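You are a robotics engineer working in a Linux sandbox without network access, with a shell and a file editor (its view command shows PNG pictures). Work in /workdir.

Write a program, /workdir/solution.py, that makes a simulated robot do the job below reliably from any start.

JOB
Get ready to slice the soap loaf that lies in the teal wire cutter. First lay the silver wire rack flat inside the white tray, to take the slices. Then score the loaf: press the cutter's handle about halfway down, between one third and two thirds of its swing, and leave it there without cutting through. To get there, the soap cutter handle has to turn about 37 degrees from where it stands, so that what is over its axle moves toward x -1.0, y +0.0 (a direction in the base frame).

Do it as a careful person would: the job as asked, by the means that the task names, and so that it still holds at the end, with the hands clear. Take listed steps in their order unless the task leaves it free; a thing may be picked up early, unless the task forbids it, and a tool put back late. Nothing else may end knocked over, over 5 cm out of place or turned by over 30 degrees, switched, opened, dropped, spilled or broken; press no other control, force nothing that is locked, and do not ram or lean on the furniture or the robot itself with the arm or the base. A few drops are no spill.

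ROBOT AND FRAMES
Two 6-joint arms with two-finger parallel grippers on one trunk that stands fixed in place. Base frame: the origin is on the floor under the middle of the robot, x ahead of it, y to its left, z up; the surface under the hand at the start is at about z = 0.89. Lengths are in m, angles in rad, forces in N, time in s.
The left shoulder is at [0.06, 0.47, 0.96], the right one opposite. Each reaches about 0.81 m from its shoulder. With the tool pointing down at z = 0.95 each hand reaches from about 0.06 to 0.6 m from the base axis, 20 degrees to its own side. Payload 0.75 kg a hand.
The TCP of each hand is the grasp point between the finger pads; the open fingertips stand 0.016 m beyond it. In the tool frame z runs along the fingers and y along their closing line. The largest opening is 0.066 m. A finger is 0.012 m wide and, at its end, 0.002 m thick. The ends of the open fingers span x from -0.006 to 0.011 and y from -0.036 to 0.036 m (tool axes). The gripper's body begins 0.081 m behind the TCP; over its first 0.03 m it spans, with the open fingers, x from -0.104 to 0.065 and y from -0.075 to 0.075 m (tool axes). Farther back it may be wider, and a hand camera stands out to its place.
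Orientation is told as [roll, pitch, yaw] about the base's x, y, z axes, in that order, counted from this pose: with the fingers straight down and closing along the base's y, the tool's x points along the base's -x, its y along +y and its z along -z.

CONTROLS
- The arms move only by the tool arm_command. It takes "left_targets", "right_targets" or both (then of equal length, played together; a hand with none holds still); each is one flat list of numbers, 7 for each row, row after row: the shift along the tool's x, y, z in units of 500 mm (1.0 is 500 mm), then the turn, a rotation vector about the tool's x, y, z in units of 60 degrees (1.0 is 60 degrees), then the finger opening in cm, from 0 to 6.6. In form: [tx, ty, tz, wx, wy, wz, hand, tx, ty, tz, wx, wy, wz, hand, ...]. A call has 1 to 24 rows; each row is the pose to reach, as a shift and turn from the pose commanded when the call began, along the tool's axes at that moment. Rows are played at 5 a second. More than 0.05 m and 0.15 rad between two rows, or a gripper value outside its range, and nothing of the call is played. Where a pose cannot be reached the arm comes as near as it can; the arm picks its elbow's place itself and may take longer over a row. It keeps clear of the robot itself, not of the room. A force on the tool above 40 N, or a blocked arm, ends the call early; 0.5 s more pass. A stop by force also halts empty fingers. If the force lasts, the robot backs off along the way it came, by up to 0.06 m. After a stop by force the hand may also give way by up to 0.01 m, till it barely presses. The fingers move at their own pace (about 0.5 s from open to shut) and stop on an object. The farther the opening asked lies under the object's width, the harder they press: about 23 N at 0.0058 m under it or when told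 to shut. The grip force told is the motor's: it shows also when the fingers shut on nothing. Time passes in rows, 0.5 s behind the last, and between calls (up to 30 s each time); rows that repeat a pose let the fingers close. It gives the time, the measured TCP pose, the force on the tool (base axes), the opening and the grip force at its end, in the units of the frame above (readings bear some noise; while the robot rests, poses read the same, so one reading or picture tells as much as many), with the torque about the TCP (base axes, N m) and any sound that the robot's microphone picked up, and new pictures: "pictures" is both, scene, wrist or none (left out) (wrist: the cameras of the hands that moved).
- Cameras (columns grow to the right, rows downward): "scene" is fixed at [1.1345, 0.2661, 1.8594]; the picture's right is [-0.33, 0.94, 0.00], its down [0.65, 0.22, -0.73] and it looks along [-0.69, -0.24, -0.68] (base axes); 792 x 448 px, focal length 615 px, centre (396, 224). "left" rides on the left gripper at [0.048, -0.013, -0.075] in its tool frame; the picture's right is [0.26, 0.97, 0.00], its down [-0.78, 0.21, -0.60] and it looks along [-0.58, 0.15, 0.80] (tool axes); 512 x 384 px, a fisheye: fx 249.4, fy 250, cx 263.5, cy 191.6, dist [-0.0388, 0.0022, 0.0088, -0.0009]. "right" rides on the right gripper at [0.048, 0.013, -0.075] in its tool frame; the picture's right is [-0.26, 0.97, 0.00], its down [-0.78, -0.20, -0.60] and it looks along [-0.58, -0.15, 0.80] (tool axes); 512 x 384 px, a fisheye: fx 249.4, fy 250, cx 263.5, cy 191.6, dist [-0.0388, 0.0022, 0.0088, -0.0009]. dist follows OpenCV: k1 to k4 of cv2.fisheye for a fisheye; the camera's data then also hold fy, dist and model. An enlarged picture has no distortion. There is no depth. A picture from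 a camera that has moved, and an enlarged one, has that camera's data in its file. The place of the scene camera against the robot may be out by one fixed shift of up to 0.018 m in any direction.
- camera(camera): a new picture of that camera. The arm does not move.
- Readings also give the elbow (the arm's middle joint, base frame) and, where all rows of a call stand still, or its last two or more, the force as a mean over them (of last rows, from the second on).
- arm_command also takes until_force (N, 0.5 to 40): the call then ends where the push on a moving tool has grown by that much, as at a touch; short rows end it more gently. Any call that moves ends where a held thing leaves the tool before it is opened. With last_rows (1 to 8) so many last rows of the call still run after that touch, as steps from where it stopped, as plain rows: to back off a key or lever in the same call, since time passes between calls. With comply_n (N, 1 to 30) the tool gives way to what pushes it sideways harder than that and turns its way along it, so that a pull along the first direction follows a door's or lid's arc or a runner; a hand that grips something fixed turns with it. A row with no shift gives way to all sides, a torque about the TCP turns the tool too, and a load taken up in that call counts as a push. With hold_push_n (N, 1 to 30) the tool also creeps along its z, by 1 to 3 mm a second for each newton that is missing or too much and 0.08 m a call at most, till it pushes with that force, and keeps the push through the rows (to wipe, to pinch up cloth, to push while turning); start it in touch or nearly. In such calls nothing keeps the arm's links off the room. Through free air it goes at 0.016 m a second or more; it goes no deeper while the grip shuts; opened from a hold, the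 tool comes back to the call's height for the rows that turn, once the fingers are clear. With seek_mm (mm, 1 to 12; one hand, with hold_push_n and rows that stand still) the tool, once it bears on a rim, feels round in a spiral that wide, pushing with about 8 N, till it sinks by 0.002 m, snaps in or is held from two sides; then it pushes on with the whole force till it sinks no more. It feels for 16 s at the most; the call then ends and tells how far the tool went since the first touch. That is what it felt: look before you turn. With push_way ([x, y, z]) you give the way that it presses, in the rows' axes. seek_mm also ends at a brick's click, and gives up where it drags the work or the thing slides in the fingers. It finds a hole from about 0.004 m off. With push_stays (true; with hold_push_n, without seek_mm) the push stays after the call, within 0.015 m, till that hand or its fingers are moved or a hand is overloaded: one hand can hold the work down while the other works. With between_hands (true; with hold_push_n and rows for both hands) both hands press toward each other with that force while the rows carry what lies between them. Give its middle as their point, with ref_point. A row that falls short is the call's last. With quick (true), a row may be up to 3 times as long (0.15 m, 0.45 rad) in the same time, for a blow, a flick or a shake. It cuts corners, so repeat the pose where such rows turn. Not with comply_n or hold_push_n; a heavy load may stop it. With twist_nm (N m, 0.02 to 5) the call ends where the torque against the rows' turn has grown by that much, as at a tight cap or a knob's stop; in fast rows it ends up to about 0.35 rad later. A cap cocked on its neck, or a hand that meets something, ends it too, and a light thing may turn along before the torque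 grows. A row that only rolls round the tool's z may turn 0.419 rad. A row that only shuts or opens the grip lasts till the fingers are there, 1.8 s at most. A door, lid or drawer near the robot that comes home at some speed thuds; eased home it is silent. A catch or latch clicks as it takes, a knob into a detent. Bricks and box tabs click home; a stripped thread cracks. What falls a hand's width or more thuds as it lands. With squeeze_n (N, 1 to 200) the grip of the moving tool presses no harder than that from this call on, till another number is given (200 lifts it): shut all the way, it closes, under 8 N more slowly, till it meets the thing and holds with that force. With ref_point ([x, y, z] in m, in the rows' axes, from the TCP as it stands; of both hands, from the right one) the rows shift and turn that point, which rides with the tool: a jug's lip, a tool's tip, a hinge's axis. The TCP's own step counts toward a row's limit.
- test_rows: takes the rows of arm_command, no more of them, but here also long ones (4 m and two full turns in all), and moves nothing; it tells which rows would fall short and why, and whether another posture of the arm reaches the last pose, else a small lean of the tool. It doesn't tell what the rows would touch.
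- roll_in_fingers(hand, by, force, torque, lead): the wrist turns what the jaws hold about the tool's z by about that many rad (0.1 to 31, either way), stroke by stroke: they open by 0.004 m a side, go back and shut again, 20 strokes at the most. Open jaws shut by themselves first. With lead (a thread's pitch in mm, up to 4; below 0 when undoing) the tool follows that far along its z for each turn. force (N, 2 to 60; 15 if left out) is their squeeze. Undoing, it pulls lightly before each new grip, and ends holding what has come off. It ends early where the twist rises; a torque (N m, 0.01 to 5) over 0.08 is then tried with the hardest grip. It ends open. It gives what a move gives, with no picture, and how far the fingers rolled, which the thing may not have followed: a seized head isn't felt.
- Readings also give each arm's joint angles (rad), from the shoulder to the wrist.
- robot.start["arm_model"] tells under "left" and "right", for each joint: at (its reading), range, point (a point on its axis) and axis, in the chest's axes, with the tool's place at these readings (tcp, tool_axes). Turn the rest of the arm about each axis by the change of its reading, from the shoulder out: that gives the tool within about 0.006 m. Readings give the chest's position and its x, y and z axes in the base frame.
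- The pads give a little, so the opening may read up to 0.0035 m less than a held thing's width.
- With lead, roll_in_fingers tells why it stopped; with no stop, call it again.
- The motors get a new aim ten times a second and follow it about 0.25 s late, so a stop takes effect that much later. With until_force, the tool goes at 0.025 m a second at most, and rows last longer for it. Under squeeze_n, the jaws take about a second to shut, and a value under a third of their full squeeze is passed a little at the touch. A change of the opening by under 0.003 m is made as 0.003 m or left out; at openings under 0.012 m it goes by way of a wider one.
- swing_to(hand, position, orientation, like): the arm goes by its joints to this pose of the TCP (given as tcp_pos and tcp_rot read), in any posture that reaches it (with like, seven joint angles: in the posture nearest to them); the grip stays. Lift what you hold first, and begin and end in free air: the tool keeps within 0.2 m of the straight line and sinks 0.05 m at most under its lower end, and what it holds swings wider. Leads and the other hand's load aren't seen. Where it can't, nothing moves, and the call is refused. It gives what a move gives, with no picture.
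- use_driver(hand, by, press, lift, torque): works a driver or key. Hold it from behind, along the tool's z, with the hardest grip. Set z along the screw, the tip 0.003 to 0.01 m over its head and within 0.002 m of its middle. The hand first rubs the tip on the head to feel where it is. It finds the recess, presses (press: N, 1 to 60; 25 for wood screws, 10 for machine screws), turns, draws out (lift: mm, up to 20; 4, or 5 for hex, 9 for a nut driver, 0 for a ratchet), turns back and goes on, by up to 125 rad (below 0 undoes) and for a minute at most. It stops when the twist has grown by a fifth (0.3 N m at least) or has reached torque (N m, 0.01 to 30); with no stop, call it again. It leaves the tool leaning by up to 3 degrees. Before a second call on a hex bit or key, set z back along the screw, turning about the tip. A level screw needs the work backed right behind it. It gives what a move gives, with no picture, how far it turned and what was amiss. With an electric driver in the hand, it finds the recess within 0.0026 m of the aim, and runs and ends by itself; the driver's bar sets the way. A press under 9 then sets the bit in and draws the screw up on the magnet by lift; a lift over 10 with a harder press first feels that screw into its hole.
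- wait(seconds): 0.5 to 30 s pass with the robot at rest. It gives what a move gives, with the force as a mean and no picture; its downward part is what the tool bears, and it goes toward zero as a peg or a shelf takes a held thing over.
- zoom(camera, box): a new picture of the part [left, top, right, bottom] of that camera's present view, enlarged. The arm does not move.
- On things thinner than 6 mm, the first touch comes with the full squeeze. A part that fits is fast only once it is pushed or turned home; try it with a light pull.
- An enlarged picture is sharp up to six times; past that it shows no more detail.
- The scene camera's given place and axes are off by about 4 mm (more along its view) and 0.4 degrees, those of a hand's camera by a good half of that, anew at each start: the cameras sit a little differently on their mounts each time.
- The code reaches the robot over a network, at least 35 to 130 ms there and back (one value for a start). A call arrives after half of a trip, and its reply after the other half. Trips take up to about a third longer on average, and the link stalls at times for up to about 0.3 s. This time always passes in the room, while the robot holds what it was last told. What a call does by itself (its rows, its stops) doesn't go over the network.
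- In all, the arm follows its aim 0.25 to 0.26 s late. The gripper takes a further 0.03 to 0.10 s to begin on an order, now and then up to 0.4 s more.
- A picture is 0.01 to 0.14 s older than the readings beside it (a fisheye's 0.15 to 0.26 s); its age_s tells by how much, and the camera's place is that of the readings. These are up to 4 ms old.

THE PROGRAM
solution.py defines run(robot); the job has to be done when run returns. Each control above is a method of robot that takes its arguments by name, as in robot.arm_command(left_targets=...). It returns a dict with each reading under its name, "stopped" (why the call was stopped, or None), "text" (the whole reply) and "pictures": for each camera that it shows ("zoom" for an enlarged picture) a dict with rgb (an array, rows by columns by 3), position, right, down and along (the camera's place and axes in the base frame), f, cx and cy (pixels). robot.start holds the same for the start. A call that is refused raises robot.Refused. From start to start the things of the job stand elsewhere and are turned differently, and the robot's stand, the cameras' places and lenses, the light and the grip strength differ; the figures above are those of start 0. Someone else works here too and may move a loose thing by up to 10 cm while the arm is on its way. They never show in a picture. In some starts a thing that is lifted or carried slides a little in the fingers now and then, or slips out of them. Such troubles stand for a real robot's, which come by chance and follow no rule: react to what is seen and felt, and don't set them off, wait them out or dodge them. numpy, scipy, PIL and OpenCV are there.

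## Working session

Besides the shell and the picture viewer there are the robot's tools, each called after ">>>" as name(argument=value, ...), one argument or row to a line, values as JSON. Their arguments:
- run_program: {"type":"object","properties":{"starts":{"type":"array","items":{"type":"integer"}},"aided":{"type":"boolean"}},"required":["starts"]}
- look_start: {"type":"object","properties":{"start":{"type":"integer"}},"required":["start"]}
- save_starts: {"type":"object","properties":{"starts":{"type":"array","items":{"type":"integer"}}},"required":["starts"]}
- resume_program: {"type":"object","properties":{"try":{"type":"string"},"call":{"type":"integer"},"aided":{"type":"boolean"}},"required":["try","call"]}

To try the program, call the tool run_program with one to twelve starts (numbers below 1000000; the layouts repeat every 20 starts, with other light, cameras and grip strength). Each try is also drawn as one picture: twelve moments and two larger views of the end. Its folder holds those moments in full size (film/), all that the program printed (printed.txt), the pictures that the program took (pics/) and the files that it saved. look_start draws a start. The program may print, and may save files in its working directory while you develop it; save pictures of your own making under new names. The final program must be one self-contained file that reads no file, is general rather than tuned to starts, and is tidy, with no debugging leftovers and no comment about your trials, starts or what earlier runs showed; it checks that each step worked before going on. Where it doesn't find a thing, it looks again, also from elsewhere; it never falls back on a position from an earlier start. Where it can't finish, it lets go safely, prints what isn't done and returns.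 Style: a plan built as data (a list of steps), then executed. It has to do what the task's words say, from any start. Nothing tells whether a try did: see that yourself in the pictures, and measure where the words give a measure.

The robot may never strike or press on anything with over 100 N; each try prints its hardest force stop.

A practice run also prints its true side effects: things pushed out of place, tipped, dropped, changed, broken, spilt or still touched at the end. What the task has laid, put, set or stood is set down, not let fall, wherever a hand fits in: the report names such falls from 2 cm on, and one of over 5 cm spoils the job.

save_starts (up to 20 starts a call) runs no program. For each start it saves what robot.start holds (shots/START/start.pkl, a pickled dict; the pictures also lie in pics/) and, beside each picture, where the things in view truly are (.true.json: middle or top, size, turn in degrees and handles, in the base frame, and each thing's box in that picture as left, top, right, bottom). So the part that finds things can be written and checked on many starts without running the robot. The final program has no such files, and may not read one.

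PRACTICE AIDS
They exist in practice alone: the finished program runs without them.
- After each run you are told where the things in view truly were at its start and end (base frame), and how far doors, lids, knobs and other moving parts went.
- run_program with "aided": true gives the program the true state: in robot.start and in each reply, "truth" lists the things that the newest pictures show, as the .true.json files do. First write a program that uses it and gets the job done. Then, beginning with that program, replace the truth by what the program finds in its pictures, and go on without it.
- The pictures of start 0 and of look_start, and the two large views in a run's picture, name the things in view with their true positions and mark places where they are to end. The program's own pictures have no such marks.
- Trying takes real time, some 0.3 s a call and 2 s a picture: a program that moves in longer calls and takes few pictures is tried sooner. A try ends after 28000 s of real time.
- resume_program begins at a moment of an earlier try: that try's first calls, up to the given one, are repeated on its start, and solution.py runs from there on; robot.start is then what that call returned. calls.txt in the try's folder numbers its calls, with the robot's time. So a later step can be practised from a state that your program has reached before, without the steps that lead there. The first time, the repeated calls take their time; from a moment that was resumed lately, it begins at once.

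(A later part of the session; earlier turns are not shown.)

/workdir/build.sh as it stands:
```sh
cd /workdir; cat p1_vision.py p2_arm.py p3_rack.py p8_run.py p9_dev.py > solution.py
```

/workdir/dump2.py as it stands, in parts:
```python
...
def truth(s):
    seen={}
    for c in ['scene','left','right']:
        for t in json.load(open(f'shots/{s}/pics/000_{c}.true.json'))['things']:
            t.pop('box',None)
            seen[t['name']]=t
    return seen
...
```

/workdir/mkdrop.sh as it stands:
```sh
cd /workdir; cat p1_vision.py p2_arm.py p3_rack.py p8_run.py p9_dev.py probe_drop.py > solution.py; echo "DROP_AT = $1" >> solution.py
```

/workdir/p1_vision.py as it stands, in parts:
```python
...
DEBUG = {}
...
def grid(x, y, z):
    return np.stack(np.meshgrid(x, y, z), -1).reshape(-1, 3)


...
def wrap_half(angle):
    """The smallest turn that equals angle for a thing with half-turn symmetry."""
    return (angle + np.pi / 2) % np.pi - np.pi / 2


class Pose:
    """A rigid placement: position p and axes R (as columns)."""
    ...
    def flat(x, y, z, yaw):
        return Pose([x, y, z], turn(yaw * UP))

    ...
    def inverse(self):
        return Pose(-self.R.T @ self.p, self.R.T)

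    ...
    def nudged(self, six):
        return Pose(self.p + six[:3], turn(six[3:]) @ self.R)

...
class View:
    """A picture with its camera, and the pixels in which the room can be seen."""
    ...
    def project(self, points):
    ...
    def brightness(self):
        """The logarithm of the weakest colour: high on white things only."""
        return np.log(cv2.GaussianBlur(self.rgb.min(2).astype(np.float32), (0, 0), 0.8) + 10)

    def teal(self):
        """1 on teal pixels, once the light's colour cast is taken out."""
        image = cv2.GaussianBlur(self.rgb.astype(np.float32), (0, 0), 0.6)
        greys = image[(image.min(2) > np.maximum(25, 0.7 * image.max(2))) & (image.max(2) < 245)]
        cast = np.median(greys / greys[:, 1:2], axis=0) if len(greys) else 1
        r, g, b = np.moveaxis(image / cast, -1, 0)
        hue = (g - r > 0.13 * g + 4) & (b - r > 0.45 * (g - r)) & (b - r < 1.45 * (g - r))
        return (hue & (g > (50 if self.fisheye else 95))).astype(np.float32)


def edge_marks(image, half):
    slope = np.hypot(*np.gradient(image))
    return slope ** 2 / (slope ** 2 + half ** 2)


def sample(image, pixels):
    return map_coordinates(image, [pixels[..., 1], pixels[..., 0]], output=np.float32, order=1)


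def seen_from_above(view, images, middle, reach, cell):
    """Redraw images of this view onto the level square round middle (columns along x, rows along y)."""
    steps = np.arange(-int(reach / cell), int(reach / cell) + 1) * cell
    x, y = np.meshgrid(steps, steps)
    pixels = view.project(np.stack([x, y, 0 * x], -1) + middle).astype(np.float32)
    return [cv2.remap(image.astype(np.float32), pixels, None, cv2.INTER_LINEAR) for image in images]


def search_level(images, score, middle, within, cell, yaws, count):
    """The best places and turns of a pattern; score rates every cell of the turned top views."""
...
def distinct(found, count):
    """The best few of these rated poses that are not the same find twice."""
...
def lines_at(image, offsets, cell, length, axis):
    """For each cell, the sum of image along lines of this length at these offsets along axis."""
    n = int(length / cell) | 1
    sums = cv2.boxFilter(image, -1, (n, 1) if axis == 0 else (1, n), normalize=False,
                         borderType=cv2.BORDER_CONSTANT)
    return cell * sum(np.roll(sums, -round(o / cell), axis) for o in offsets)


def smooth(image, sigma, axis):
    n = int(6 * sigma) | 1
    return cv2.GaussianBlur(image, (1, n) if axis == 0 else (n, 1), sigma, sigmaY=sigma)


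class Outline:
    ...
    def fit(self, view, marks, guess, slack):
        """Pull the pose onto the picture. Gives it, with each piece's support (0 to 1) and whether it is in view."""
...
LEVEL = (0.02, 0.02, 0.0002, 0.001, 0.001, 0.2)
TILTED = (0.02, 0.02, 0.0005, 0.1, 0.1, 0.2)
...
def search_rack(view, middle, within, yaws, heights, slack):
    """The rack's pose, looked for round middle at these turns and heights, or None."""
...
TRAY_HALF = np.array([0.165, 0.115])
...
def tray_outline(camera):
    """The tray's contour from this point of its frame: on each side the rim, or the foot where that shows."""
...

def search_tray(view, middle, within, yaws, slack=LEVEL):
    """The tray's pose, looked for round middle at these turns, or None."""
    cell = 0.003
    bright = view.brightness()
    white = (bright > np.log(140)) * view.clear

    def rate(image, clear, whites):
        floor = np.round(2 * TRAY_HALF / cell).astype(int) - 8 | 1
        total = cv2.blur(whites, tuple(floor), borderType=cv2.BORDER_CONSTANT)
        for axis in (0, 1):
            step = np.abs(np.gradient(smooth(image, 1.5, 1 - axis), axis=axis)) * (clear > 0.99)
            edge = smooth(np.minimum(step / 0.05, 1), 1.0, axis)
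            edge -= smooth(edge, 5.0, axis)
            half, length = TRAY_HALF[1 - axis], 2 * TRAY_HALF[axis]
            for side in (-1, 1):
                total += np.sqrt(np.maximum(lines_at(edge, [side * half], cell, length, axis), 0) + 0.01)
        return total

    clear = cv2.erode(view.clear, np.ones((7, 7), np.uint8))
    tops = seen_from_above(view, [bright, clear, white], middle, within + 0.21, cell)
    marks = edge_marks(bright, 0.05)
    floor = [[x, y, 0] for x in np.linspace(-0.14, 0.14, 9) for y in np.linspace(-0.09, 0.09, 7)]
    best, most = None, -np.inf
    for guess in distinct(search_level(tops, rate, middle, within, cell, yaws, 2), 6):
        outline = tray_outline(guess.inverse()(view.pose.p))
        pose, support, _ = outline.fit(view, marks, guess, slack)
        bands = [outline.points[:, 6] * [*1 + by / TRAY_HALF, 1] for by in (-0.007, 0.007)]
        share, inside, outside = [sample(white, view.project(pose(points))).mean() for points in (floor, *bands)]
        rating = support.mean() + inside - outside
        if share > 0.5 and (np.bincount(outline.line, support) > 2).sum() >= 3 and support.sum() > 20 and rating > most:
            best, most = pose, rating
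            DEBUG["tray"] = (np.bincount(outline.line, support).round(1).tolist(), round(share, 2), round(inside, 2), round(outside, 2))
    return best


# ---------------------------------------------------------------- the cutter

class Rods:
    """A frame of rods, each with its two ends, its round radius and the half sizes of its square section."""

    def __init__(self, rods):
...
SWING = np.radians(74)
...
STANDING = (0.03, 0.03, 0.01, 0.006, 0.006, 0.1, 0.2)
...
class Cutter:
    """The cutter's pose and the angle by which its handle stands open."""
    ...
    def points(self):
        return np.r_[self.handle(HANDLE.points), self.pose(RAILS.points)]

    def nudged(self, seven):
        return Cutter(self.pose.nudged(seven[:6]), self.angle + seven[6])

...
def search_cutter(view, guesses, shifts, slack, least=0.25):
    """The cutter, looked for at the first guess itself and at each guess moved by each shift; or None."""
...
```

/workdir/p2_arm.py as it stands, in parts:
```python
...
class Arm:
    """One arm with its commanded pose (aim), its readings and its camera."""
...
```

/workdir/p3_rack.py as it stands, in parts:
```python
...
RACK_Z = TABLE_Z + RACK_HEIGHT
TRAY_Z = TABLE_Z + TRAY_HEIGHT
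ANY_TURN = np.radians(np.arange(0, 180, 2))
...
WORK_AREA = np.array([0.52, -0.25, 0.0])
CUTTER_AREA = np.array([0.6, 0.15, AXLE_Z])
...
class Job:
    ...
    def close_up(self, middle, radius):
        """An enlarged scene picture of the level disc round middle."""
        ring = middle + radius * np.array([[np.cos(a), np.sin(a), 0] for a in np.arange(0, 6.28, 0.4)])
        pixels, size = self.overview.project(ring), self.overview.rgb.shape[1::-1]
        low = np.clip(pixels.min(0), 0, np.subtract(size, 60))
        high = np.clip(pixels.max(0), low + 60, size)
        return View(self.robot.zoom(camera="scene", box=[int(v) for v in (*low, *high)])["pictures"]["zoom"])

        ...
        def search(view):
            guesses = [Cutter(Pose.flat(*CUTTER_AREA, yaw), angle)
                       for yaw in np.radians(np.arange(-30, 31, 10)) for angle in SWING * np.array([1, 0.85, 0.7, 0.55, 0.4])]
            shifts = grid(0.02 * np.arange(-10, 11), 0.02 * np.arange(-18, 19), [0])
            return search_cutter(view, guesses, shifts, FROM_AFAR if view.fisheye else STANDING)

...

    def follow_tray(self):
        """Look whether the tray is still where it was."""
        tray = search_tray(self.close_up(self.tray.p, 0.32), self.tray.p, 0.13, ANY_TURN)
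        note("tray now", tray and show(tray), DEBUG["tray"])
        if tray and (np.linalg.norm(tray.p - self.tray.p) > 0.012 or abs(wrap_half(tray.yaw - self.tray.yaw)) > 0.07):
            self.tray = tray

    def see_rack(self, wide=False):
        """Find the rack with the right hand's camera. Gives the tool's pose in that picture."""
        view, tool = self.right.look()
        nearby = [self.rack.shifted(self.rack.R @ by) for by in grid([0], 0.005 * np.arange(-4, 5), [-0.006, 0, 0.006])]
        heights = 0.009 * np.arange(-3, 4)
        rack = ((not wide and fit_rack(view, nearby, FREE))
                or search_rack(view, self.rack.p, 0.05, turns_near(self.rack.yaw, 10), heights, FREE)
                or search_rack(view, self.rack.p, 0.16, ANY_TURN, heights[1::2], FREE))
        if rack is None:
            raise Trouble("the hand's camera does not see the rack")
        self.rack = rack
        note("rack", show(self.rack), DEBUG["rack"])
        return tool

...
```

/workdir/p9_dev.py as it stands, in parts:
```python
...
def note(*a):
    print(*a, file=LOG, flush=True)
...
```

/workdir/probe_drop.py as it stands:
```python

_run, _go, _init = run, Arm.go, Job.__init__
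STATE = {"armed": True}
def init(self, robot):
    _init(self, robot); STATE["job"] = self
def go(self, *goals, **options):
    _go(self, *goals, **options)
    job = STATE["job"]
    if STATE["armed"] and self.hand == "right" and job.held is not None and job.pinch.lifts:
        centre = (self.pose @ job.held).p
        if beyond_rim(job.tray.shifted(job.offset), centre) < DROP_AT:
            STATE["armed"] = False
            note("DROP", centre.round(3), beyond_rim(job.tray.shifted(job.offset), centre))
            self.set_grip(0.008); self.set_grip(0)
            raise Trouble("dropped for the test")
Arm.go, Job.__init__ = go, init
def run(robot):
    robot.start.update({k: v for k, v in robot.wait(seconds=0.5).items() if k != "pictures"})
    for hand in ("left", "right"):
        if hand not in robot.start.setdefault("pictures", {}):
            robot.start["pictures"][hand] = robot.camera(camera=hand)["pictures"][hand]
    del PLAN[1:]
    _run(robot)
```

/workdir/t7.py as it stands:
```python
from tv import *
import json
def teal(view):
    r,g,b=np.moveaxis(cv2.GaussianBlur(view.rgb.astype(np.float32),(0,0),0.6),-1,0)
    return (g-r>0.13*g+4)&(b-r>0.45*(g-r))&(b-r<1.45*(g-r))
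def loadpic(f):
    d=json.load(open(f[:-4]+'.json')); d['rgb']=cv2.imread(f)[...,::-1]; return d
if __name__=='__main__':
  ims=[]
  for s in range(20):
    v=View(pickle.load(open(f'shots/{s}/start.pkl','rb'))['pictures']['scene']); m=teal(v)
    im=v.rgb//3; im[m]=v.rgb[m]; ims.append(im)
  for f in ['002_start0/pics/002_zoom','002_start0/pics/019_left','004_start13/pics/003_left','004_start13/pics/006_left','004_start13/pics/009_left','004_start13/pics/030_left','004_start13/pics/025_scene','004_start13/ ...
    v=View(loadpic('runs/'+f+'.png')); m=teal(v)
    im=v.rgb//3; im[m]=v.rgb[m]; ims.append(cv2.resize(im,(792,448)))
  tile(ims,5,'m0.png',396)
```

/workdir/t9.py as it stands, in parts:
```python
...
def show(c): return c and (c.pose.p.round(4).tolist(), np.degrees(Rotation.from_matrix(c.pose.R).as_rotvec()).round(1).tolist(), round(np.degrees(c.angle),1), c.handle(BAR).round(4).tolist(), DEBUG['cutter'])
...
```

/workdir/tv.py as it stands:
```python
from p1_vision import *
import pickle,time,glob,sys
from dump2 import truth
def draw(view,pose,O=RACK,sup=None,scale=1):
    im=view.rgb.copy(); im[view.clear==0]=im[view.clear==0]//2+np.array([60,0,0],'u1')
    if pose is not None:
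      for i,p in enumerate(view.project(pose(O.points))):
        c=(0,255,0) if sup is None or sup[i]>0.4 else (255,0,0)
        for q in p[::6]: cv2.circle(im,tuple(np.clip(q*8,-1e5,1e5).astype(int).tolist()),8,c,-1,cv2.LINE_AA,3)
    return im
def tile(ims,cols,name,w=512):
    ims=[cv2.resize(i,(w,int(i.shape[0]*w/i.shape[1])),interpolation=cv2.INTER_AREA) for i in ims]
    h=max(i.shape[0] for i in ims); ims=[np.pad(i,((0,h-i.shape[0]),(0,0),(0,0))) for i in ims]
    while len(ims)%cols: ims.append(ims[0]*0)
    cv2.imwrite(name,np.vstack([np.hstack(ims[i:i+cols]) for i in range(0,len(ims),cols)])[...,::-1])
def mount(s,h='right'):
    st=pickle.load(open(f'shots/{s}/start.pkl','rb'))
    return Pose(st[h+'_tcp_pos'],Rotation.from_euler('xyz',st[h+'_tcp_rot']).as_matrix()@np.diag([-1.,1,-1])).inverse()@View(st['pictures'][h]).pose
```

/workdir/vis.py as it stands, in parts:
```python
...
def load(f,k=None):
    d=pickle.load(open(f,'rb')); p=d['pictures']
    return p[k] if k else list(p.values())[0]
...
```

View /workdir/m1.png

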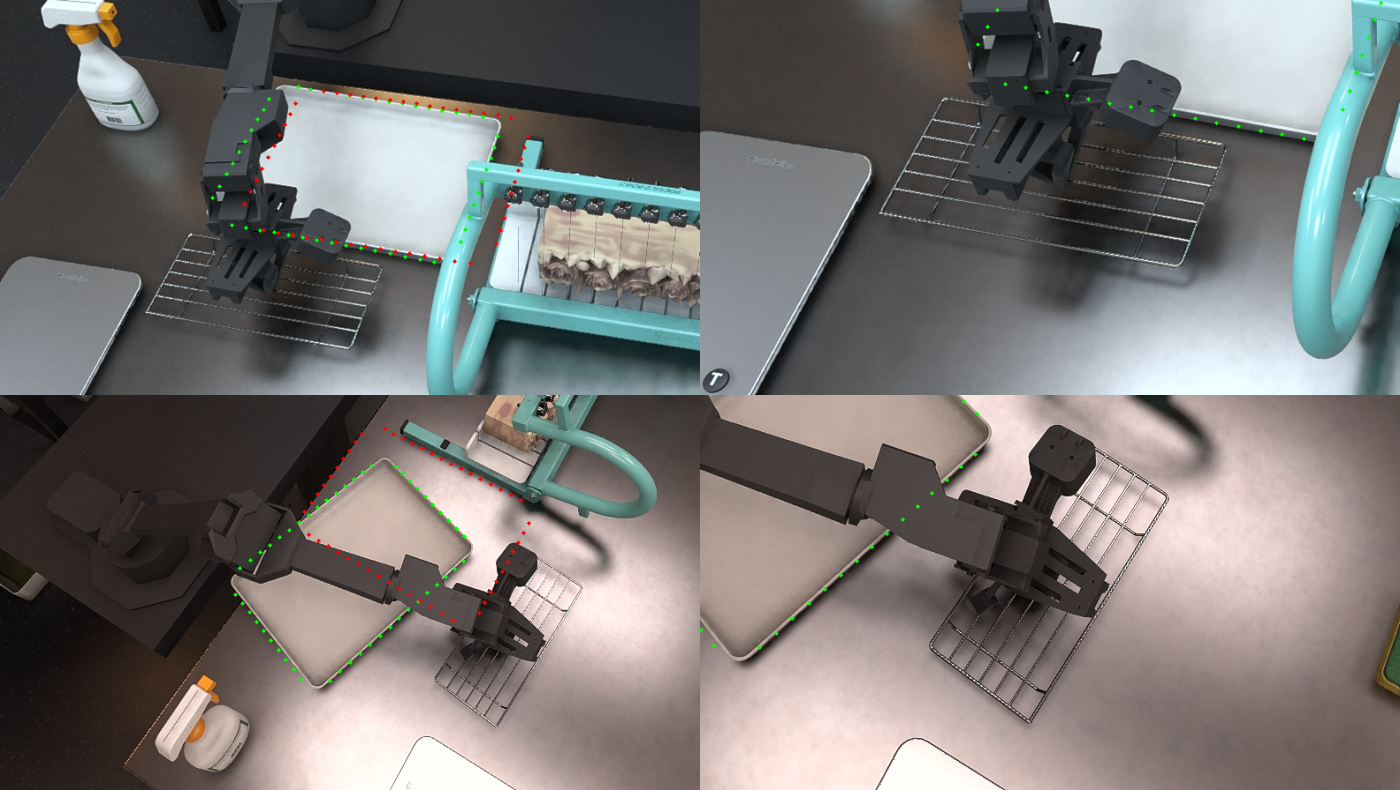

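```bash
cd /workdir && python - <<'E'
s=open('p1_vision.py').read()
old=s[s.index("def search_tray("):s.index("# ---------------------------------------------------------------- the cutter")]
new='''def search_tray(view, middle, within, yaws, slack=LEVEL):
    """The tray's pose, looked for round middle at these turns, or None."""
    cell = 0.003

    def rate(image, clear, whites):
        floor = np.round(2 * TRAY_HALF / cell).astype(int) - 8 | 1
        total = cv2.blur(whites, tuple(floor), borderType=cv2.BORDER_CONSTANT)
        for axis in (0, 1):
            step = np.abs(np.gradient(smooth(image, 1.5, 1 - axis), axis=axis)) * (clear > 0.99)
            edge = smooth(np.minimum(step / 0.05, 1), 1.0, axis)
            edge -= smooth(edge, 5.0, axis)
            half, length = TRAY_HALF[1 - axis], 2 * TRAY_HALF[axis]
            for side in (-1, 1):
                total += np.sqrt(np.maximum(lines_at(edge, [side * half], cell, length, axis), 0) + 0.01)
        return total

    images = [view.brightness(), cv2.erode(view.clear, np.ones((7, 7), np.uint8)), view.white()]
    tops = seen_from_above(view, images, middle, within + 0.21, cell)
    return fit_tray(view, distinct(search_level(tops, rate, middle, within, cell, yaws, 2), 6), slack)


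def fit_tray(view, guesses, slack=LEVEL):
    """The tray's pose near one of these guesses, or None: its sides show, with white inside them rather than outside."""
    marks, white = edge_marks(view.brightness(), 0.05), view.white()
    floor = grid(np.linspace(-0.14, 0.14, 9), np.linspace(-0.09, 0.09, 7), [0])
    best, most = None, -np.inf
    for guess in guesses:
        outline = tray_outline(guess.inverse()(view.pose.p))
        pose, support, _ = outline.fit(view, marks, guess, slack)
        bands = [outline.points[:, 6] * [*1 + by / TRAY_HALF, 1] for by in (-0.007, 0.007)]
        share, inside, outside = [sample(white, view.project(pose(points))).mean() for points in (floor, *bands)]
        sides_show = (np.bincount(outline.line, support) > 2).sum() >= 3 and support.sum() > 20
        rating = support.mean() + inside - outside
        DEBUG["last"] = (np.bincount(outline.line, support).round(1).tolist(), round(float(share), 2), round(float(inside), 2), round(float(outside), 2), round(float(rating), 2))
        if sides_show and share > 0.5 and rating > most:
            best, most = pose, rating
            DEBUG["tray"] = DEBUG["last"]
    return best


'''
s=s.replace(old,new)
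s=s.replace('''    def teal(self):''','''    def white(self):
        return (self.brightness() > np.log(140)) * self.clear

    def teal(self):''')
open('p1_vision.py','w').write(s)
E
cat > t13.py <<'E'
from t7 import *
import re
from multiprocessing import Pool
ANY=np.radians(np.arange(0,180,2))
def one(d):
    rng=np.random.default_rng(0)
    zs=sorted(glob.glob(d+'/pics/*_zoom.png')); v0=View(loadpic(zs[0]))
    m=re.search(r'^tray \[(\S+) (\S+) ',open(d+'/log.txt').read(),re.M); p=np.array([float(m[1]),float(m[2]),0.911])
    t=search_tray(v0,p,0.05,ANY); out=[]
    for f in zs[1:]:
        v=View(loadpic(f))
        if not 0.6<v.f/v0.f<0.88 or np.linalg.norm(v.project(t.p)-np.array(v.rgb.shape[1::-1])/2)>90: continue
        k=fit_tray(v,[t]); a=DEBUG['last']
        s=search_tray(v,t.p,0.13,ANY); b=DEBUG.get('tray')
        n=0;rs=[]
        for _ in range(20):
            ang=rng.uniform(0,6.28); w=t.nudged(np.r_[rng.uniform(0.04,0.1)*np.array([np.cos(ang),np.sin(ang),0]),0,0,rng.normal()*0.05])
            n+=fit_tray(v,[w]) is not None; rs.append(DEBUG['last'][-1])
        out.append(f"{d[5:]} {f[-12:-9]} known {k is not None} {a} | search {s and round(1000*np.linalg.norm(s.p-t.p))} {b[-1]} | false-still {n}/20 max {max(rs)}")
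    return '\n'.join(out)
with Pool(4) as P:
    for l in P.map(one,sorted(glob.glob('runs/01[0-35]_start*'))): print(l)
E
OMP_NUM_THREADS=1 python t13.py
```

```text
010_start0 022 known True ([8.6, 5.1, 10.3, 15.0], 0.95, 0.65, 0.06, 1.37) | search 1 1.35 | false-still 1/20 max 0.53
010_start0 059 known True ([3.2, 7.3, 6.6, 15.0], 0.83, 0.44, 0.06, 1.03) | search 3 1.03 | false-still 1/20 max 0.65
010_start0 079 known True ([9.7, 5.6, 13.4, 7.7], 0.75, 0.52, 0.06, 1.19) | search 1 1.19 | false-still 1/20 max 0.54
010_start1 020 known True ([9.5, 6.2, 9.4, 11.3], 0.74, 0.58, 0.0, 1.31) | search 2 1.31 | false-still 1/20 max 0.43
010_start1 061 known True ([9.5, 6.3, 8.0, 12.2], 0.71, 0.52, 0.0, 1.24) | search 2 1.24 | false-still 0/20 max 0.56
010_start1 080 known True ([9.6, 6.1, 14.9, 14.6], 0.85, 0.6, 0.0, 1.5) | search 2 1.5 | false-still 1/20 max 0.69
010_start11 037 known True ([6.3, 7.4, 10.4, 11.7], 0.78, 0.8, 0.06, 1.46) | search 3 1.46 | false-still 0/20 max 0.45
010_start5 022 known True ([9.5, 8.0, 13.0, 12.8], 0.97, 0.86, 0.02, 1.7) | search 1 1.7 | false-still 3/20 max 0.59
010_start5 067 known True ([9.4, 7.9, 8.9, 14.4], 0.97, 0.72, 0.03, 1.51) | search 1 1.51 | false-still 3/20 max 0.74
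010_start5 090 known True ([8.6, 8.2, 13.7, 11.1], 0.74, 0.7, 0.02, 1.51) | search 1 1.51 | false-still 3/20 max 0.76
010_start5 094 known True ([8.0, 8.7, 13.9, 10.5], 0.7, 0.77, 0.02, 1.57) | search 2 1.57 | false-still 3/20 max 0.86
011_start2 025 known True ([9.5, 6.4, 5.9, 12.8], 0.78, 0.62, 0.0, 1.31) | search 2 1.36 | false-still 0/20 max 0.49
011_start2 068 known True ([9.6, 6.1, 8.0, 12.8], 0.75, 0.52, 0.0, 1.25) | search 1 1.25 | false-still 2/20 max 0.73
011_start2 085 known True ([9.6, 6.4, 14.9, 6.5], 0.8, 0.56, 0.0, 1.31) | search 8 1.31 | false-still 2/20 max 0.76
011_start3 022 known True ([9.9, 9.7, 13.6, 11.6], 0.66, 0.42, 0.0, 1.31) | search 1 1.31 | false-still 1/20 max 0.73
011_start3 047 known True ([9.8, 10.0, 14.7, 10.8], 0.62, 0.35, 0.0, 1.26) | search 1 1.26 | false-still 1/20 max 0.75
011_start4 020 known True ([1.1, 8.6, 9.4, 9.2], 0.75, 0.21, 0.24, 0.53) | search 129 0.82 | false-still 0/20 max 0.44
011_start4 048 known True ([1.9, 8.0, 10.5, 9.2], 0.72, 0.19, 0.2, 0.59) | search 1 0.58 | false-still 0/20 max 0.59
011_start6 020 known True ([1.3, 9.9, 10.2, 9.6], 0.75, 0.61, 0.04, 1.19) | search 1 1.19 | false-still 0/20 max 0.47
011_start6 041 known True ([1.4, 9.7, 14.5, 10.4], 0.89, 0.59, 0.04, 1.26) | search 4 1.33 | false-still 5/20 max 0.8
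011_start7 022 known True ([6.6, 5.0, 4.6, 12.9], 0.65, 0.66, 0.05, 1.19) | search 1 1.19 | false-still 2/20 max 0.75
011_start7 060 known True ([1.2, 5.2, 2.4, 15.0], 0.81, 0.58, 0.04, 1.01) | search 41 0.95 | false-still 0/20 max 0.72
011_start7 081 known True ([9.9, 5.6, 14.9, 4.2], 0.89, 0.74, 0.04, 1.39) | search 5 1.39 | false-still 1/20 max 0.58
011_start7 086 known True ([9.9, 5.5, 14.9, 3.5], 0.87, 0.72, 0.04, 1.36) | search 5 1.36 | false-still 0/20 max 0.71
011_start8 019 known True ([9.3, 9.5, 11.9, 10.5], 0.76, 0.86, 0.0, 1.68) | search 2 1.68 | false-still 0/20 max 0.76
011_start8 046 known True ([9.3, 9.5, 10.6, 11.0], 0.78, 0.86, 0.0, 1.67) | search 2 1.67 | false-still 1/20 max 0.97
011_start8 070 known True ([9.6, 9.3, 14.6, 9.0], 0.81, 0.8, 0.0, 1.65) | search 2 1.65 | false-still 2/20 max 0.72
012_start10 020 known True ([9.7, 9.0, 9.4, 9.8], 0.67, 0.71, 0.02, 1.46) | search 1 1.45 | false-still 0/20 max 0.55
012_start10 042 known True ([9.8, 9.6, 14.4, 8.7], 0.67, 0.7, 0.0, 1.55) | search 1 1.55 | false-still 4/20 max 0.94
012_start11 037 known True ([5.6, 7.4, 9.8, 12.3], 0.78, 0.72, 0.06, 1.36) | search 2 1.36 | false-still 0/20 max 0.44
012_start11 063 known True ([9.0, 6.9, 14.5, 9.2], 0.77, 0.82, 0.06, 1.55) | search 3 1.55 | false-still 1/20 max 1.02
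012_start12 032 known True ([9.4, 5.3, 12.8, 10.9], 0.73, 0.72, 0.08, 1.41) | search 1 1.41 | false-still 0/20 max 0.54
012_start12 054 known True ([9.2, 4.3, 14.4, 10.0], 0.65, 0.51, 0.08, 1.19) | search 1 1.19 | false-still 2/20 max 0.81
012_start13 018 known True ([9.7, 5.1, 11.3, 8.1], 0.71, 0.82, 0.14, 1.36) | search 4 1.36 | false-still 0/20 max 0.47
012_start13 042 known True ([9.5, 5.2, 14.5, 8.0], 0.75, 0.82, 0.06, 1.51) | search 4 1.51 | false-still 4/20 max 0.88
012_start13 045 known True ([9.5, 5.6, 14.5, 9.5], 0.75, 0.86, 0.08, 1.56) | search 4 1.56 | false-still 3/20 max 0.8
012_start13 048 known True ([9.6, 5.5, 14.5, 9.1], 0.73, 0.83, 0.08, 1.53) | search 4 1.53 | false-still 2/20 max 0.69
012_start13 052 known True ([9.5, 5.7, 14.5, 9.8], 0.78, 0.82, 0.08, 1.53) | search 4 1.53 | false-still 2/20 max 0.55
012_start14 024 known True ([8.8, 7.9, 10.0, 11.6], 0.75, 0.73, 0.0, 1.5) | search 1 1.5 | false-still 0/20 max 0.55
012_start9 019 known True ([9.9, 4.4, 12.2, 9.6], 0.7, 0.8, 0.13, 1.39) | search 4 1.39 | false-still 1/20 max 0.97
012_start9 041 known True ([2.9, 9.7, 13.0, 10.4], 0.73, 0.9, 0.12, 1.5) | search 1 1.5 | false-still 4/20 max 1.0
013_start15 019 known True ([9.7, 4.8, 2.3, 14.9], 0.79, 0.65, 0.05, 1.23) | search 0 1.25 | false-still 0/20 max 0.63
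013_start15 059 known True ([7.1, 5.3, 6.2, 8.2], 0.75, 0.59, 0.04, 1.09) | search 2 1.09 | false-still 0/20 max 0.62
013_start15 086 known True ([7.5, 5.8, 1.4, 14.9], 0.65, 0.55, 0.06, 1.08) | search 2 1.08 | false-still 2/20 max 0.66
013_start15 104 known True ([6.6, 4.8, 7.4, 7.9], 0.74, 0.4, 0.04, 0.9) | search 5 1.03 | false-still 0/20 max 0.63
013_start15 108 known True ([8.9, 3.4, 8.4, 7.4], 0.72, 0.6, 0.04, 1.12) | search 4 1.12 | false-still 1/20 max 0.55
013_start16 033 known True ([1.5, 9.8, 5.1, 12.8], 0.86, 0.72, 0.0, 1.3) | search 2 1.3 | false-still 2/20 max 1.06
013_start16 067 known True ([0.6, 9.5, 6.2, 14.0], 0.9, 0.76, 0.0, 1.37) | search 1 1.37 | false-still 1/20 max 1.07
013_start16 095 known True ([9.1, 9.3, 15.0, 7.9], 0.79, 0.82, 0.0, 1.65) | search 5 1.65 | false-still 3/20 max 0.86
013_start17 025 known True ([8.2, 7.2, 11.1, 10.4], 0.75, 0.58, 0.0, 1.32) | search 1 1.32 | false-still 0/20 max 0.51
013_start17 065 known True ([8.3, 7.2, 8.4, 10.2], 0.71, 0.56, 0.0, 1.24) | search 1 1.24 | false-still 0/20 max 0.65
013_start17 083 known True ([8.0, 7.8, 14.9, 12.0], 0.92, 0.63, 0.0, 1.48) | search 1 1.48 | false-still 0/20 max 0.64
013_start18 022 known True ([5.5, 7.3, 4.6, 14.8], 0.94, 0.83, 0.04, 1.43) | search 4 1.46 | false-still 2/20 max 0.88
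013_start18 045 known True ([6.3, 7.1, 10.5, 11.6], 0.76, 0.74, 0.02, 1.43) | search 3 1.43 | false-still 2/20 max 0.96
013_start19 020 known True ([5.9, 5.6, 4.8, 14.6], 0.75, 0.63, 0.05, 1.21) | search 2 1.21 | false-still 2/20 max 0.63
013_start19 071 known True ([9.4, 3.2, 4.6, 15.0], 0.86, 0.75, 0.07, 1.33) | search 1 1.33 | false-still 5/20 max 0.7
013_start19 092 known True ([9.9, 2.5, 13.3, 7.4], 0.71, 0.49, 0.06, 1.09) | search 3 1.1 | false-still 2/20 max 0.65
015_start10 024 known True ([9.7, 9.0, 9.7, 9.5], 0.67, 0.71, 0.02, 1.45) | search 1 1.45 | false-still 0/20 max 0.52
015_start10 063 known True ([10.0, 6.9, 9.2, 11.5], 0.54, 0.5, 0.0, 1.25) | search 1 1.25 | false-still 0/20 max 0.71
015_start10 075 known True ([9.8, 9.4, 14.4, 8.5], 0.72, 0.73, 0.0, 1.57) | search 1 1.57 | false-still 2/20 max 0.96
```

```bash
cd /workdir && python - <<'E'
s=open('p3_rack.py').read()
old=s[s.index("    def follow_tray(self):"):s.index("    def see_rack(")]
new='''    def follow_tray(self):
        """Look whether the tray is still where it was, and find it anew if not."""
        close = self.close_up(self.tray.p, 0.32)
        if not fit_tray(close, [self.tray]):
            self.tray = search_tray(close, self.tray.p, 0.13, ANY_TURN) or self.tray
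            note("tray MOVED", show(self.tray), DEBUG["tray"])

'''
s=s.replace(old,new)
open('p3_rack.py','w').write(s)
E
sh build.sh; cat t9.py; cat dump2.py | head -20
```

```text
from t7 import *
def show(c): return c and (c.pose.p.round(4).tolist(), np.degrees(Rotation.from_matrix(c.pose.R).as_rotvec()).round(1).tolist(), round(np.degrees(c.angle),1), c.handle(BAR).round(4).tolist(), DEBUG['cutter'])
def scene(v):
    return search_cutter(v,[Cutter(Pose.flat(0.6,0.15,AXLE_Z,y),a*SWING) for y in np.radians(np.arange(-30,31,10)) for a in (1,0.75,0.5)],grid(np.arange(-.2,.21,.02),np.arange(-.4,.41,.02),[0]),STANDING)
if __name__=='__main__':
  for s in range(20):
    v=View(pickle.load(open(f'shots/{s}/start.pkl','rb'))['pictures']['scene']); t=time.time()
    print(s,truth(s)['soap cutter handle']['pivot'][1],show(scene(v)),round(time.time()-t,1))
  for k,a in zip((2,11,14,16,18,20,22,24,32),(74,74,68.9,62.3,56.2,49.6,43.7,37.8,38)):
    print(a,show(scene(View(loadpic(f'runs/004_start13/pics/{k:03d}_scene.png')))))
  rng=np.random.default_rng(0)
  for f,a,w in [('003',74,.066),('006',74,.066),('009',74,.05),('012',74,.0185),('026',37.8,.0134),('030',38,.05)]:
    v=View(loadpic(f'runs/004_start13/pics/{f}_left.png')); hide_fingers(v,v.pose@mount(13,'left').inverse(),w)
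    for i in range(4):
        e=rng.uniform(-.02,.02,3); t=time.time(); r=0.008*np.arange(-5,6)
        print(f,show(search_cutter(v,[Cutter(Pose.flat(*(e+[.6,.1,.931]),0),np.radians(a))],grid(r,[-.02,0,.02],r),FROM_HAND)),round(time.time()-t,1))
import json,pickle
def truth(s):
    seen={}
    for c in ['scene','left','right']:
        for t in json.load(open(f'shots/{s}/pics/000_{c}.true.json'))['things']:
            t.pop('box',None)
            seen[t['name']]=t
    return seen
if __name__=='__main__':
  names=set()
  for s in range(20):
    T=truth(s); names|=set(T)
    r=T['wire drying rack']; t=T['white drying tray']; h=T['soap cutter handle']
    print(s,'rack',r['centre'][:2],r['yaw'],'tray',t['top'][:2],t['yaw'],'piv',h['pivot'],h['axis'],h['now'],'bottle',T.get('alcohol spray bottle',{}).get('centre'))
  print(names)
```

>>> save_starts(
  starts=[200,201,202,203,204,205,206,207,208,209,210,211,212,213,214,215,216,217,218,219],
)

```text
shots/200: start.pkl, pics/000_scene.true.json, pics/000_right.true.json, pics/000_left.true.json
shots/201: start.pkl, pics/000_scene.true.json, pics/000_right.true.json, pics/000_left.true.json
shots/202: start.pkl, pics/000_scene.true.json, pics/000_right.true.json, pics/000_left.true.json
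shots/203: start.pkl, pics/000_scene.true.json, pics/000_right.true.json, pics/000_left.true.json
shots/204: start.pkl, pics/000_scene.true.json, pics/000_right.true.json, pics/000_left.true.json
shots/205: start.pkl, pics/000_scene.true.json, pics/000_right.true.json, pics/000_left.true.json
shots/206: start.pkl, pics/000_scene.true.json, pics/000_right.true.json, pics/000_left.true.json
shots/207: start.pkl, pics/000_scene.true.json, pics/000_right.true.json, pics/000_left.true.json
shots/208: start.pkl, pics/000_scene.true.json, pics/000_right.true.json, pics/000_left.true.json
shots/209: start.pkl, pics/000_scene.true.json, pics/000_right.true.json, pics/000_left.true.json
shots/210: start.pkl, pics/000_scene.true.json, pics/000_right.true.json, pics/000_left.true.json
shots/211: start.pkl, pics/000_scene.true.json, pics/000_right.true.json, pics/000_left.true.json
shots/212: start.pkl, pics/000_scene.true.json, pics/000_right.true.json, pics/000_left.true.json
shots/213: start.pkl, pics/000_scene.true.json, pics/000_right.true.json, pics/000_left.true.json
shots/214: start.pkl, pics/000_scene.true.json, pics/000_right.true.json, pics/000_left.true.json
shots/215: start.pkl, pics/000_scene.true.json, pics/000_right.true.json, pics/000_left.true.json
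shots/216: start.pkl, pics/000_scene.true.json, pics/000_right.true.json, pics/000_left.true.json
shots/217: start.pkl, pics/000_scene.true.json, pics/000_right.true.json, pics/000_left.true.json
shots/218: start.pkl, pics/000_scene.true.json, pics/000_right.true.json, pics/000_left.true.json
shots/219: start.pkl, pics/000_scene.true.json, pics/000_right.true.json, pics/000_left.true.json
```

>>> save_starts(
  starts=[220,221,222,223,224,225,226,227,228,229,230,231,232,233,234,235,236,237,238,239],
)

```text
shots/220: start.pkl, pics/000_scene.true.json, pics/000_right.true.json, pics/000_left.true.json
shots/221: start.pkl, pics/000_scene.true.json, pics/000_right.true.json, pics/000_left.true.json
shots/222: start.pkl, pics/000_scene.true.json, pics/000_right.true.json, pics/000_left.true.json
shots/223: start.pkl, pics/000_scene.true.json, pics/000_right.true.json, pics/000_left.true.json
shots/224: start.pkl, pics/000_scene.true.json, pics/000_right.true.json, pics/000_left.true.json
shots/225: start.pkl, pics/000_scene.true.json, pics/000_right.true.json, pics/000_left.true.json
shots/226: start.pkl, pics/000_scene.true.json, pics/000_right.true.json, pics/000_left.true.json
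shots/227: start.pkl, pics/000_scene.true.json, pics/000_right.true.json, pics/000_left.true.json
shots/228: start.pkl, pics/000_scene.true.json, pics/000_right.true.json, pics/000_left.true.json
shots/229: start.pkl, pics/000_scene.true.json, pics/000_right.true.json, pics/000_left.true.json
shots/230: start.pkl, pics/000_scene.true.json, pics/000_right.true.json, pics/000_left.true.json
shots/231: start.pkl, pics/000_scene.true.json, pics/000_right.true.json, pics/000_left.true.json
shots/232: start.pkl, pics/000_scene.true.json, pics/000_right.true.json, pics/000_left.true.json
shots/233: start.pkl, pics/000_scene.true.json, pics/000_right.true.json, pics/000_left.true.json
shots/234: start.pkl, pics/000_scene.true.json, pics/000_right.true.json, pics/000_left.true.json
shots/235: start.pkl, pics/000_scene.true.json, pics/000_right.true.json, pics/000_left.true.json
shots/236: start.pkl, pics/000_scene.true.json, pics/000_right.true.json, pics/000_left.true.json
shots/237: start.pkl, pics/000_scene.true.json, pics/000_right.true.json, pics/000_left.true.json
shots/238: start.pkl, pics/000_scene.true.json, pics/000_right.true.json, pics/000_left.true.json
shots/239: start.pkl, pics/000_scene.true.json, pics/000_right.true.json, pics/000_left.true.json
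```

>>> save_starts(
  starts=[240,241,242,243,244,245,246,247,248,249,250,251,252,253,254,255,256,257,258,259],
)

```text
shots/240: start.pkl, pics/000_scene.true.json, pics/000_right.true.json, pics/000_left.true.json
shots/241: start.pkl, pics/000_scene.true.json, pics/000_right.true.json, pics/000_left.true.json
shots/242: start.pkl, pics/000_scene.true.json, pics/000_right.true.json, pics/000_left.true.json
shots/243: start.pkl, pics/000_scene.true.json, pics/000_right.true.json, pics/000_left.true.json
shots/244: start.pkl, pics/000_scene.true.json, pics/000_right.true.json, pics/000_left.true.json
shots/245: start.pkl, pics/000_scene.true.json, pics/000_right.true.json, pics/000_left.true.json
shots/246: start.pkl, pics/000_scene.true.json, pics/000_right.true.json, pics/000_left.true.json
shots/247: start.pkl, pics/000_scene.true.json, pics/000_right.true.json, pics/000_left.true.json
shots/248: start.pkl, pics/000_scene.true.json, pics/000_right.true.json, pics/000_left.true.json
shots/249: start.pkl, pics/000_scene.true.json, pics/000_right.true.json, pics/000_left.true.json
shots/250: start.pkl, pics/000_scene.true.json, pics/000_right.true.json, pics/000_left.true.json
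shots/251: start.pkl, pics/000_scene.true.json, pics/000_right.true.json, pics/000_left.true.json
shots/252: start.pkl, pics/000_scene.true.json, pics/000_right.true.json, pics/000_left.true.json
shots/253: start.pkl, pics/000_scene.true.json, pics/000_right.true.json, pics/000_left.true.json
shots/254: start.pkl, pics/000_scene.true.json, pics/000_right.true.json, pics/000_left.true.json
shots/255: start.pkl, pics/000_scene.true.json, pics/000_right.true.json, pics/000_left.true.json
shots/256: start.pkl, pics/000_scene.true.json, pics/000_right.true.json, pics/000_left.true.json
shots/257: start.pkl, pics/000_scene.true.json, pics/000_right.true.json, pics/000_left.true.json
shots/258: start.pkl, pics/000_scene.true.json, pics/000_right.true.json, pics/000_left.true.json
shots/259: start.pkl, pics/000_scene.true.json, pics/000_right.true.json, pics/000_left.true.json
```

```bash
cd /workdir && cat > t14.py <<'E'
import sys,pickle,time,types
src=''.join(open(f).read() for f in ['p1_vision.py','p2_arm.py','p3_rack.py','p8_run.py'])
exec(src)
def note(*a): pass
from dump2 import truth
from multiprocessing import Pool
def one(s):
    st=pickle.load(open(f'shots/{s}/start.pkl','rb')); T=truth(s)
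    v=View(st['pictures']['scene']); DEBUG.clear()
    guesses = [Cutter(Pose.flat(*CUTTER_AREA, yaw), angle) for yaw in np.radians(np.arange(-30, 31, 10)) for angle in SWING * np.array([1, 0.85, 0.7, 0.55, 0.4])]
    c=search_cutter(v,guesses,grid(0.02*np.arange(-10,11),0.02*np.arange(-18,19),[0]),STANDING)
    t=search_tray(v,WORK_AREA+[-0.06,0,TRAY_Z],0.36,ANY_TURN)
    r=search_rack(v,WORK_AREA+[0.04,0,RACK_Z],0.36,ANY_TURN,[0],TILTED)
    mm=lambda a,b:(1000*(a[:2]-np.array(b[:2]))).round().astype(int).tolist()
    dy=lambda p,y:round(np.degrees(wrap_half(p.yaw-np.radians(y))))
    tools=[]
    for h in ('left','right'):
        Arm(types.SimpleNamespace(start=st),h); tools.append(float(DEBUG['tool'][0]))
    R,Tr=T['wire drying rack'],T['white drying tray']
    cols=v.rgb.min(2)[tuple(v.project(Pose.flat(*Tr['top'][:2],0.9,np.radians(Tr['yaw']))(grid(np.linspace(-.1,.1,5),np.linspace(-.06,.06,5),[0]))).astype(int).T[::-1])]
    return f"{s} C {c and (mm(c.pose.p,T['soap cutter handle']['pivot']),round(np.degrees(c.angle)),*map(float,DEBUG['cutter']))} T {t and (mm(t.p,Tr['top']),dy(t,Tr['yaw']),DEBUG['tray'][-1])} w{int(np.median(cols))} R {r and (mm(r.p,R['centre']),dy(r,R['yaw']),round(np.degrees(r.tilt)),round(DEBUG['rack'][0]))} {tools}".replace(', ',',').replace('np.float64','')
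with Pool(4) as P:
    for l in P.map(one,[int(a) for a in sys.argv[1:]] or range(200,260)): print(l)
E
OMP_NUM_THREADS=1 python t14.py
```

```text
200 C ([-3,-11],74,0.81,0.95) T ([-3,-7],0,1.75) w226 R ([-3,-9],0,1,98) [0.99,0.99]
201 C ([1,2],76,0.42,0.79) T ([11,11],0,1.7) w253 R ([8,10],0,2,102) [0.97,0.99]
202 C ([-21,-2],75,0.75,0.95) T ([-21,-1],0,1.89) w221 R ([-19,0],0,2,117) [0.99,0.98]
203 C ([0,-3],76,0.51,0.81) T ([2,-5],0,1.65) w255 R ([4,-1],0,0,104) [0.97,0.93]
204 C ([-4,-4],74,0.82,0.94) T ([0,-2],1,1.97) w206 R ([-1,-3],-1,3,115) [0.99,0.97]
205 C ([-6,-8],75,0.8,0.91) T ([-13,-4],0,1.91) w237 R ([-9,-5],-1,0,115) [0.95,0.94]
206 C ([0,0],74,0.64,0.91) T ([3,3],0,1.68) w253 R ([0,4],1,1,115) [0.95,0.99]
207 C ([1,7],75,0.57,0.78) T ([-5,5],0,1.74) w246 R ([-3,5],-1,0,113) [0.99,0.96]
208 C ([11,5],73,0.61,0.77) T ([13,6],0,1.94) w245 R ([12,7],0,2,115) [0.98,0.96]
209 C ([6,-1],74,0.77,0.95) T ([5,3],-1,1.96) w255 R ([6,4],1,1,115) [0.98,0.95]
210 C ([3,9],74,0.66,0.96) T ([-2,12],0,1.93) w223 R ([-1,10],-1,1,116) [0.98,0.93]
211 C ([10,-6],74,0.86,0.97) T ([10,-5],0,1.96) w211 R ([11,-4],0,1,116) [0.98,0.94]
212 C ([2,-3],74,0.78,0.93) T ([3,0],0,1.93) w241 R ([2,0],0,1,116) [0.99,0.99]
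213 C ([0,-3],75,0.8,0.95) T ([6,3],0,1.9) w228 R ([2,2],1,4,113) [0.99,0.97]
214 C ([0,-4],74,0.73,0.95) T ([-3,-11],1,1.74) w216 R ([-2,-7],0,1,102) [0.99,0.99]
215 C ([2,-7],74,0.76,0.92) T ([2,-2],0,1.89) w252 R ([-2,-3],0,5,102) [0.97,0.98]
216 C ([7,0],74,0.85,0.93) T ([6,4],0,1.92) w244 R ([7,4],0,2,113) [0.99,0.96]
217 C ([-3,-5],74,0.72,0.89) T ([-2,-4],1,1.95) w225 R ([-1,-2],0,1,115) [0.99,0.94]
218 C ([-2,-12],74,0.81,0.96) T ([2,-9],1,1.71) w231 R ([1,-8],2,3,96) [0.94,0.99]
219 C ([-2,-1],74,0.56,0.86) T ([5,5],0,1.49) w236 R ([1,3],-1,2,111) [0.98,0.99]
220 C ([4,-2],74,0.71,0.85) T ([5,0],0,1.95) w226 R ([6,0],0,1,115) [0.99,0.98]
221 C ([0,0],73,0.56,0.73) T ([-6,1],0,1.82) w235 R ([-3,1],0,1,116) [0.99,0.98]
222 C ([0,2],74,0.81,0.96) T ([-1,7],1,1.66) w233 R ([0,6],0,0,116) [0.98,0.95]
223 C ([-9,-12],75,0.75,0.89) T ([-7,-11],1,1.95) w242 R ([-6,-10],-1,1,114) [0.98,0.94]
224 C ([-1,-10],74,0.82,0.94) T ([3,-8],1,1.89) w224 R ([3,-7],2,2,116) [0.98,0.98]
225 C ([1,-4],75,0.81,0.93) T ([1,-1],0,1.88) w242 R ([2,0],0,1,114) [0.98,0.94]
226 C ([-5,-12],74,0.84,0.96) T ([1,-11],1,1.99) w229 R ([0,-8],1,3,116) [0.98,0.95]
227 C ([0,-5],74,0.73,0.97) T ([3,-4],0,1.89) w223 R ([2,-3],-1,1,112) [0.98,0.98]
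228 C ([-2,0],75,0.8,0.95) T ([-4,3],0,1.57) w242 R ([-3,2],0,2,116) [0.99,0.95]
229 C ([4,4],74,0.77,0.95) T ([3,4],0,1.83) w228 R ([4,5],0,0,115) [0.98,0.93]
230 C ([3,6],75,0.81,0.94) T ([-1,8],0,1.94) w238 R ([2,8],0,1,116) [0.98,0.99]
231 C ([15,-12],73,0.79,0.95) T ([15,-12],0,1.38) w225 R ([16,-15],2,4,115) [0.99,0.93]
232 C ([3,-3],74,0.75,0.93) T ([-6,-1],1,1.73) w250 R ([0,0],0,0,116) [0.99,0.99]
233 C ([2,-8],74,0.79,0.94) T ([2,-7],0,1.92) w242 R ([3,-5],0,1,114) [0.99,0.99]
234 C ([15,-3],73,0.69,0.87) T ([18,1],1,1.93) w249 R ([15,-1],-2,3,105) [0.91,0.98]
235 C ([12,-9],73,0.75,0.92) T ([10,-7],0,1.68) w229 R ([10,-6],1,1,116) [0.99,0.99]
236 C ([7,-1],73,0.72,0.89) T ([-12,8],1,1.62) w254 R ([-1,2],0,1,106) [0.99,0.97]
237 C ([-7,-20],75,0.79,0.95) T ([-5,-19],1,1.98) w226 R ([-5,-18],1,1,107) [0.99,0.93]
238 C ([0,0],74,0.61,0.91) T ([2,3],1,1.65) w246 R ([0,7],1,2,94) [0.99,0.94]
239 C ([-8,-7],75,0.78,0.95) T ([-5,-6],0,1.98) w226 R ([-5,-5],1,3,113) [0.98,0.98]
240 C ([11,-6],73,0.69,0.96) T ([12,-12],0,1.41) w204 R ([14,-7],0,1,103) [0.99,0.99]
241 C ([6,5],74,0.68,0.93) T ([7,10],0,1.74) w255 R ([5,7],1,3,113) [0.98,0.99]
242 C ([4,-15],74,0.8,0.95) T ([7,-15],0,1.64) w226 R ([5,-13],1,4,116) [0.99,0.98]
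243 C ([6,-4],74,0.69,0.86) T ([9,-6],0,1.65) w228 R ([8,-4],0,1,115) [0.96,0.93]
244 C ([16,-6],73,0.58,0.81) T ([33,-5],2,1.49) w242 R ([26,0],0,2,114) [0.99,0.99]
245 C ([0,7],74,0.6,0.83) T ([2,9],0,1.92) w255 R ([0,11],1,2,115) [0.99,0.95]
246 C ([4,-13],74,0.78,0.91) T ([-1,-12],1,1.82) w235 R ([4,-11],1,1,115) [0.94,0.99]
247 C ([5,-6],73,0.68,0.95) T ([-1,-10],0,1.29) w204 R ([1,-5],0,0,98) [0.98,0.97]
248 C ([0,-13],74,0.79,0.94) T ([-7,-11],0,1.86) w242 R ([-1,-10],-1,1,104) [0.97,0.9]
249 C ([4,-6],74,0.8,0.94) T ([4,-4],0,1.96) w217 R ([5,-4],0,1,116) [0.99,0.97]
250 C ([-1,-6],74,0.69,0.92) T ([-7,-3],-1,1.9) w254 R ([-4,-3],1,1,115) [0.99,0.96]
251 C ([-2,-2],74,0.8,0.95) T ([13,1],0,1.23) w215 R ([-3,-1],-1,0,110) [0.98,0.99]
252 C ([-1,-1],74,0.81,0.95) T ([2,0],0,1.81) w217 R ([-1,-1],-1,2,116) [0.99,0.98]
253 C ([2,-2],74,0.66,0.75) T ([11,2],0,1.88) w242 R ([8,4],1,3,116) [0.98,0.99]
254 C ([7,-12],75,0.74,0.93) T ([3,-8],1,1.91) w254 R ([6,-6],-1,0,116) [0.98,0.97]
255 C ([0,6],74,0.76,0.87) T ([-1,7],1,1.93) w224 R ([1,10],1,1,117) [0.99,0.97]
256 C ([2,2],74,0.67,0.95) T ([1,4],0,1.86) w251 R ([1,3],0,1,116) [0.97,0.99]
257 C ([-2,-5],74,0.81,0.93) T ([-4,-4],1,1.93) w225 R ([-2,-3],1,1,115) [0.98,0.94]
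258 C ([9,-4],74,0.62,0.87) T ([8,0],1,1.85) w252 R ([7,0],0,1,115) [0.99,0.94]
259 C ([-2,-7],74,0.79,0.98) T ([-2,-5],0,1.94) w208 R ([-2,-4],1,3,116) [1.0,0.97]
```

```bash
cd /workdir && sh mkdrop.sh 0.05
```

```text
(no output)
```

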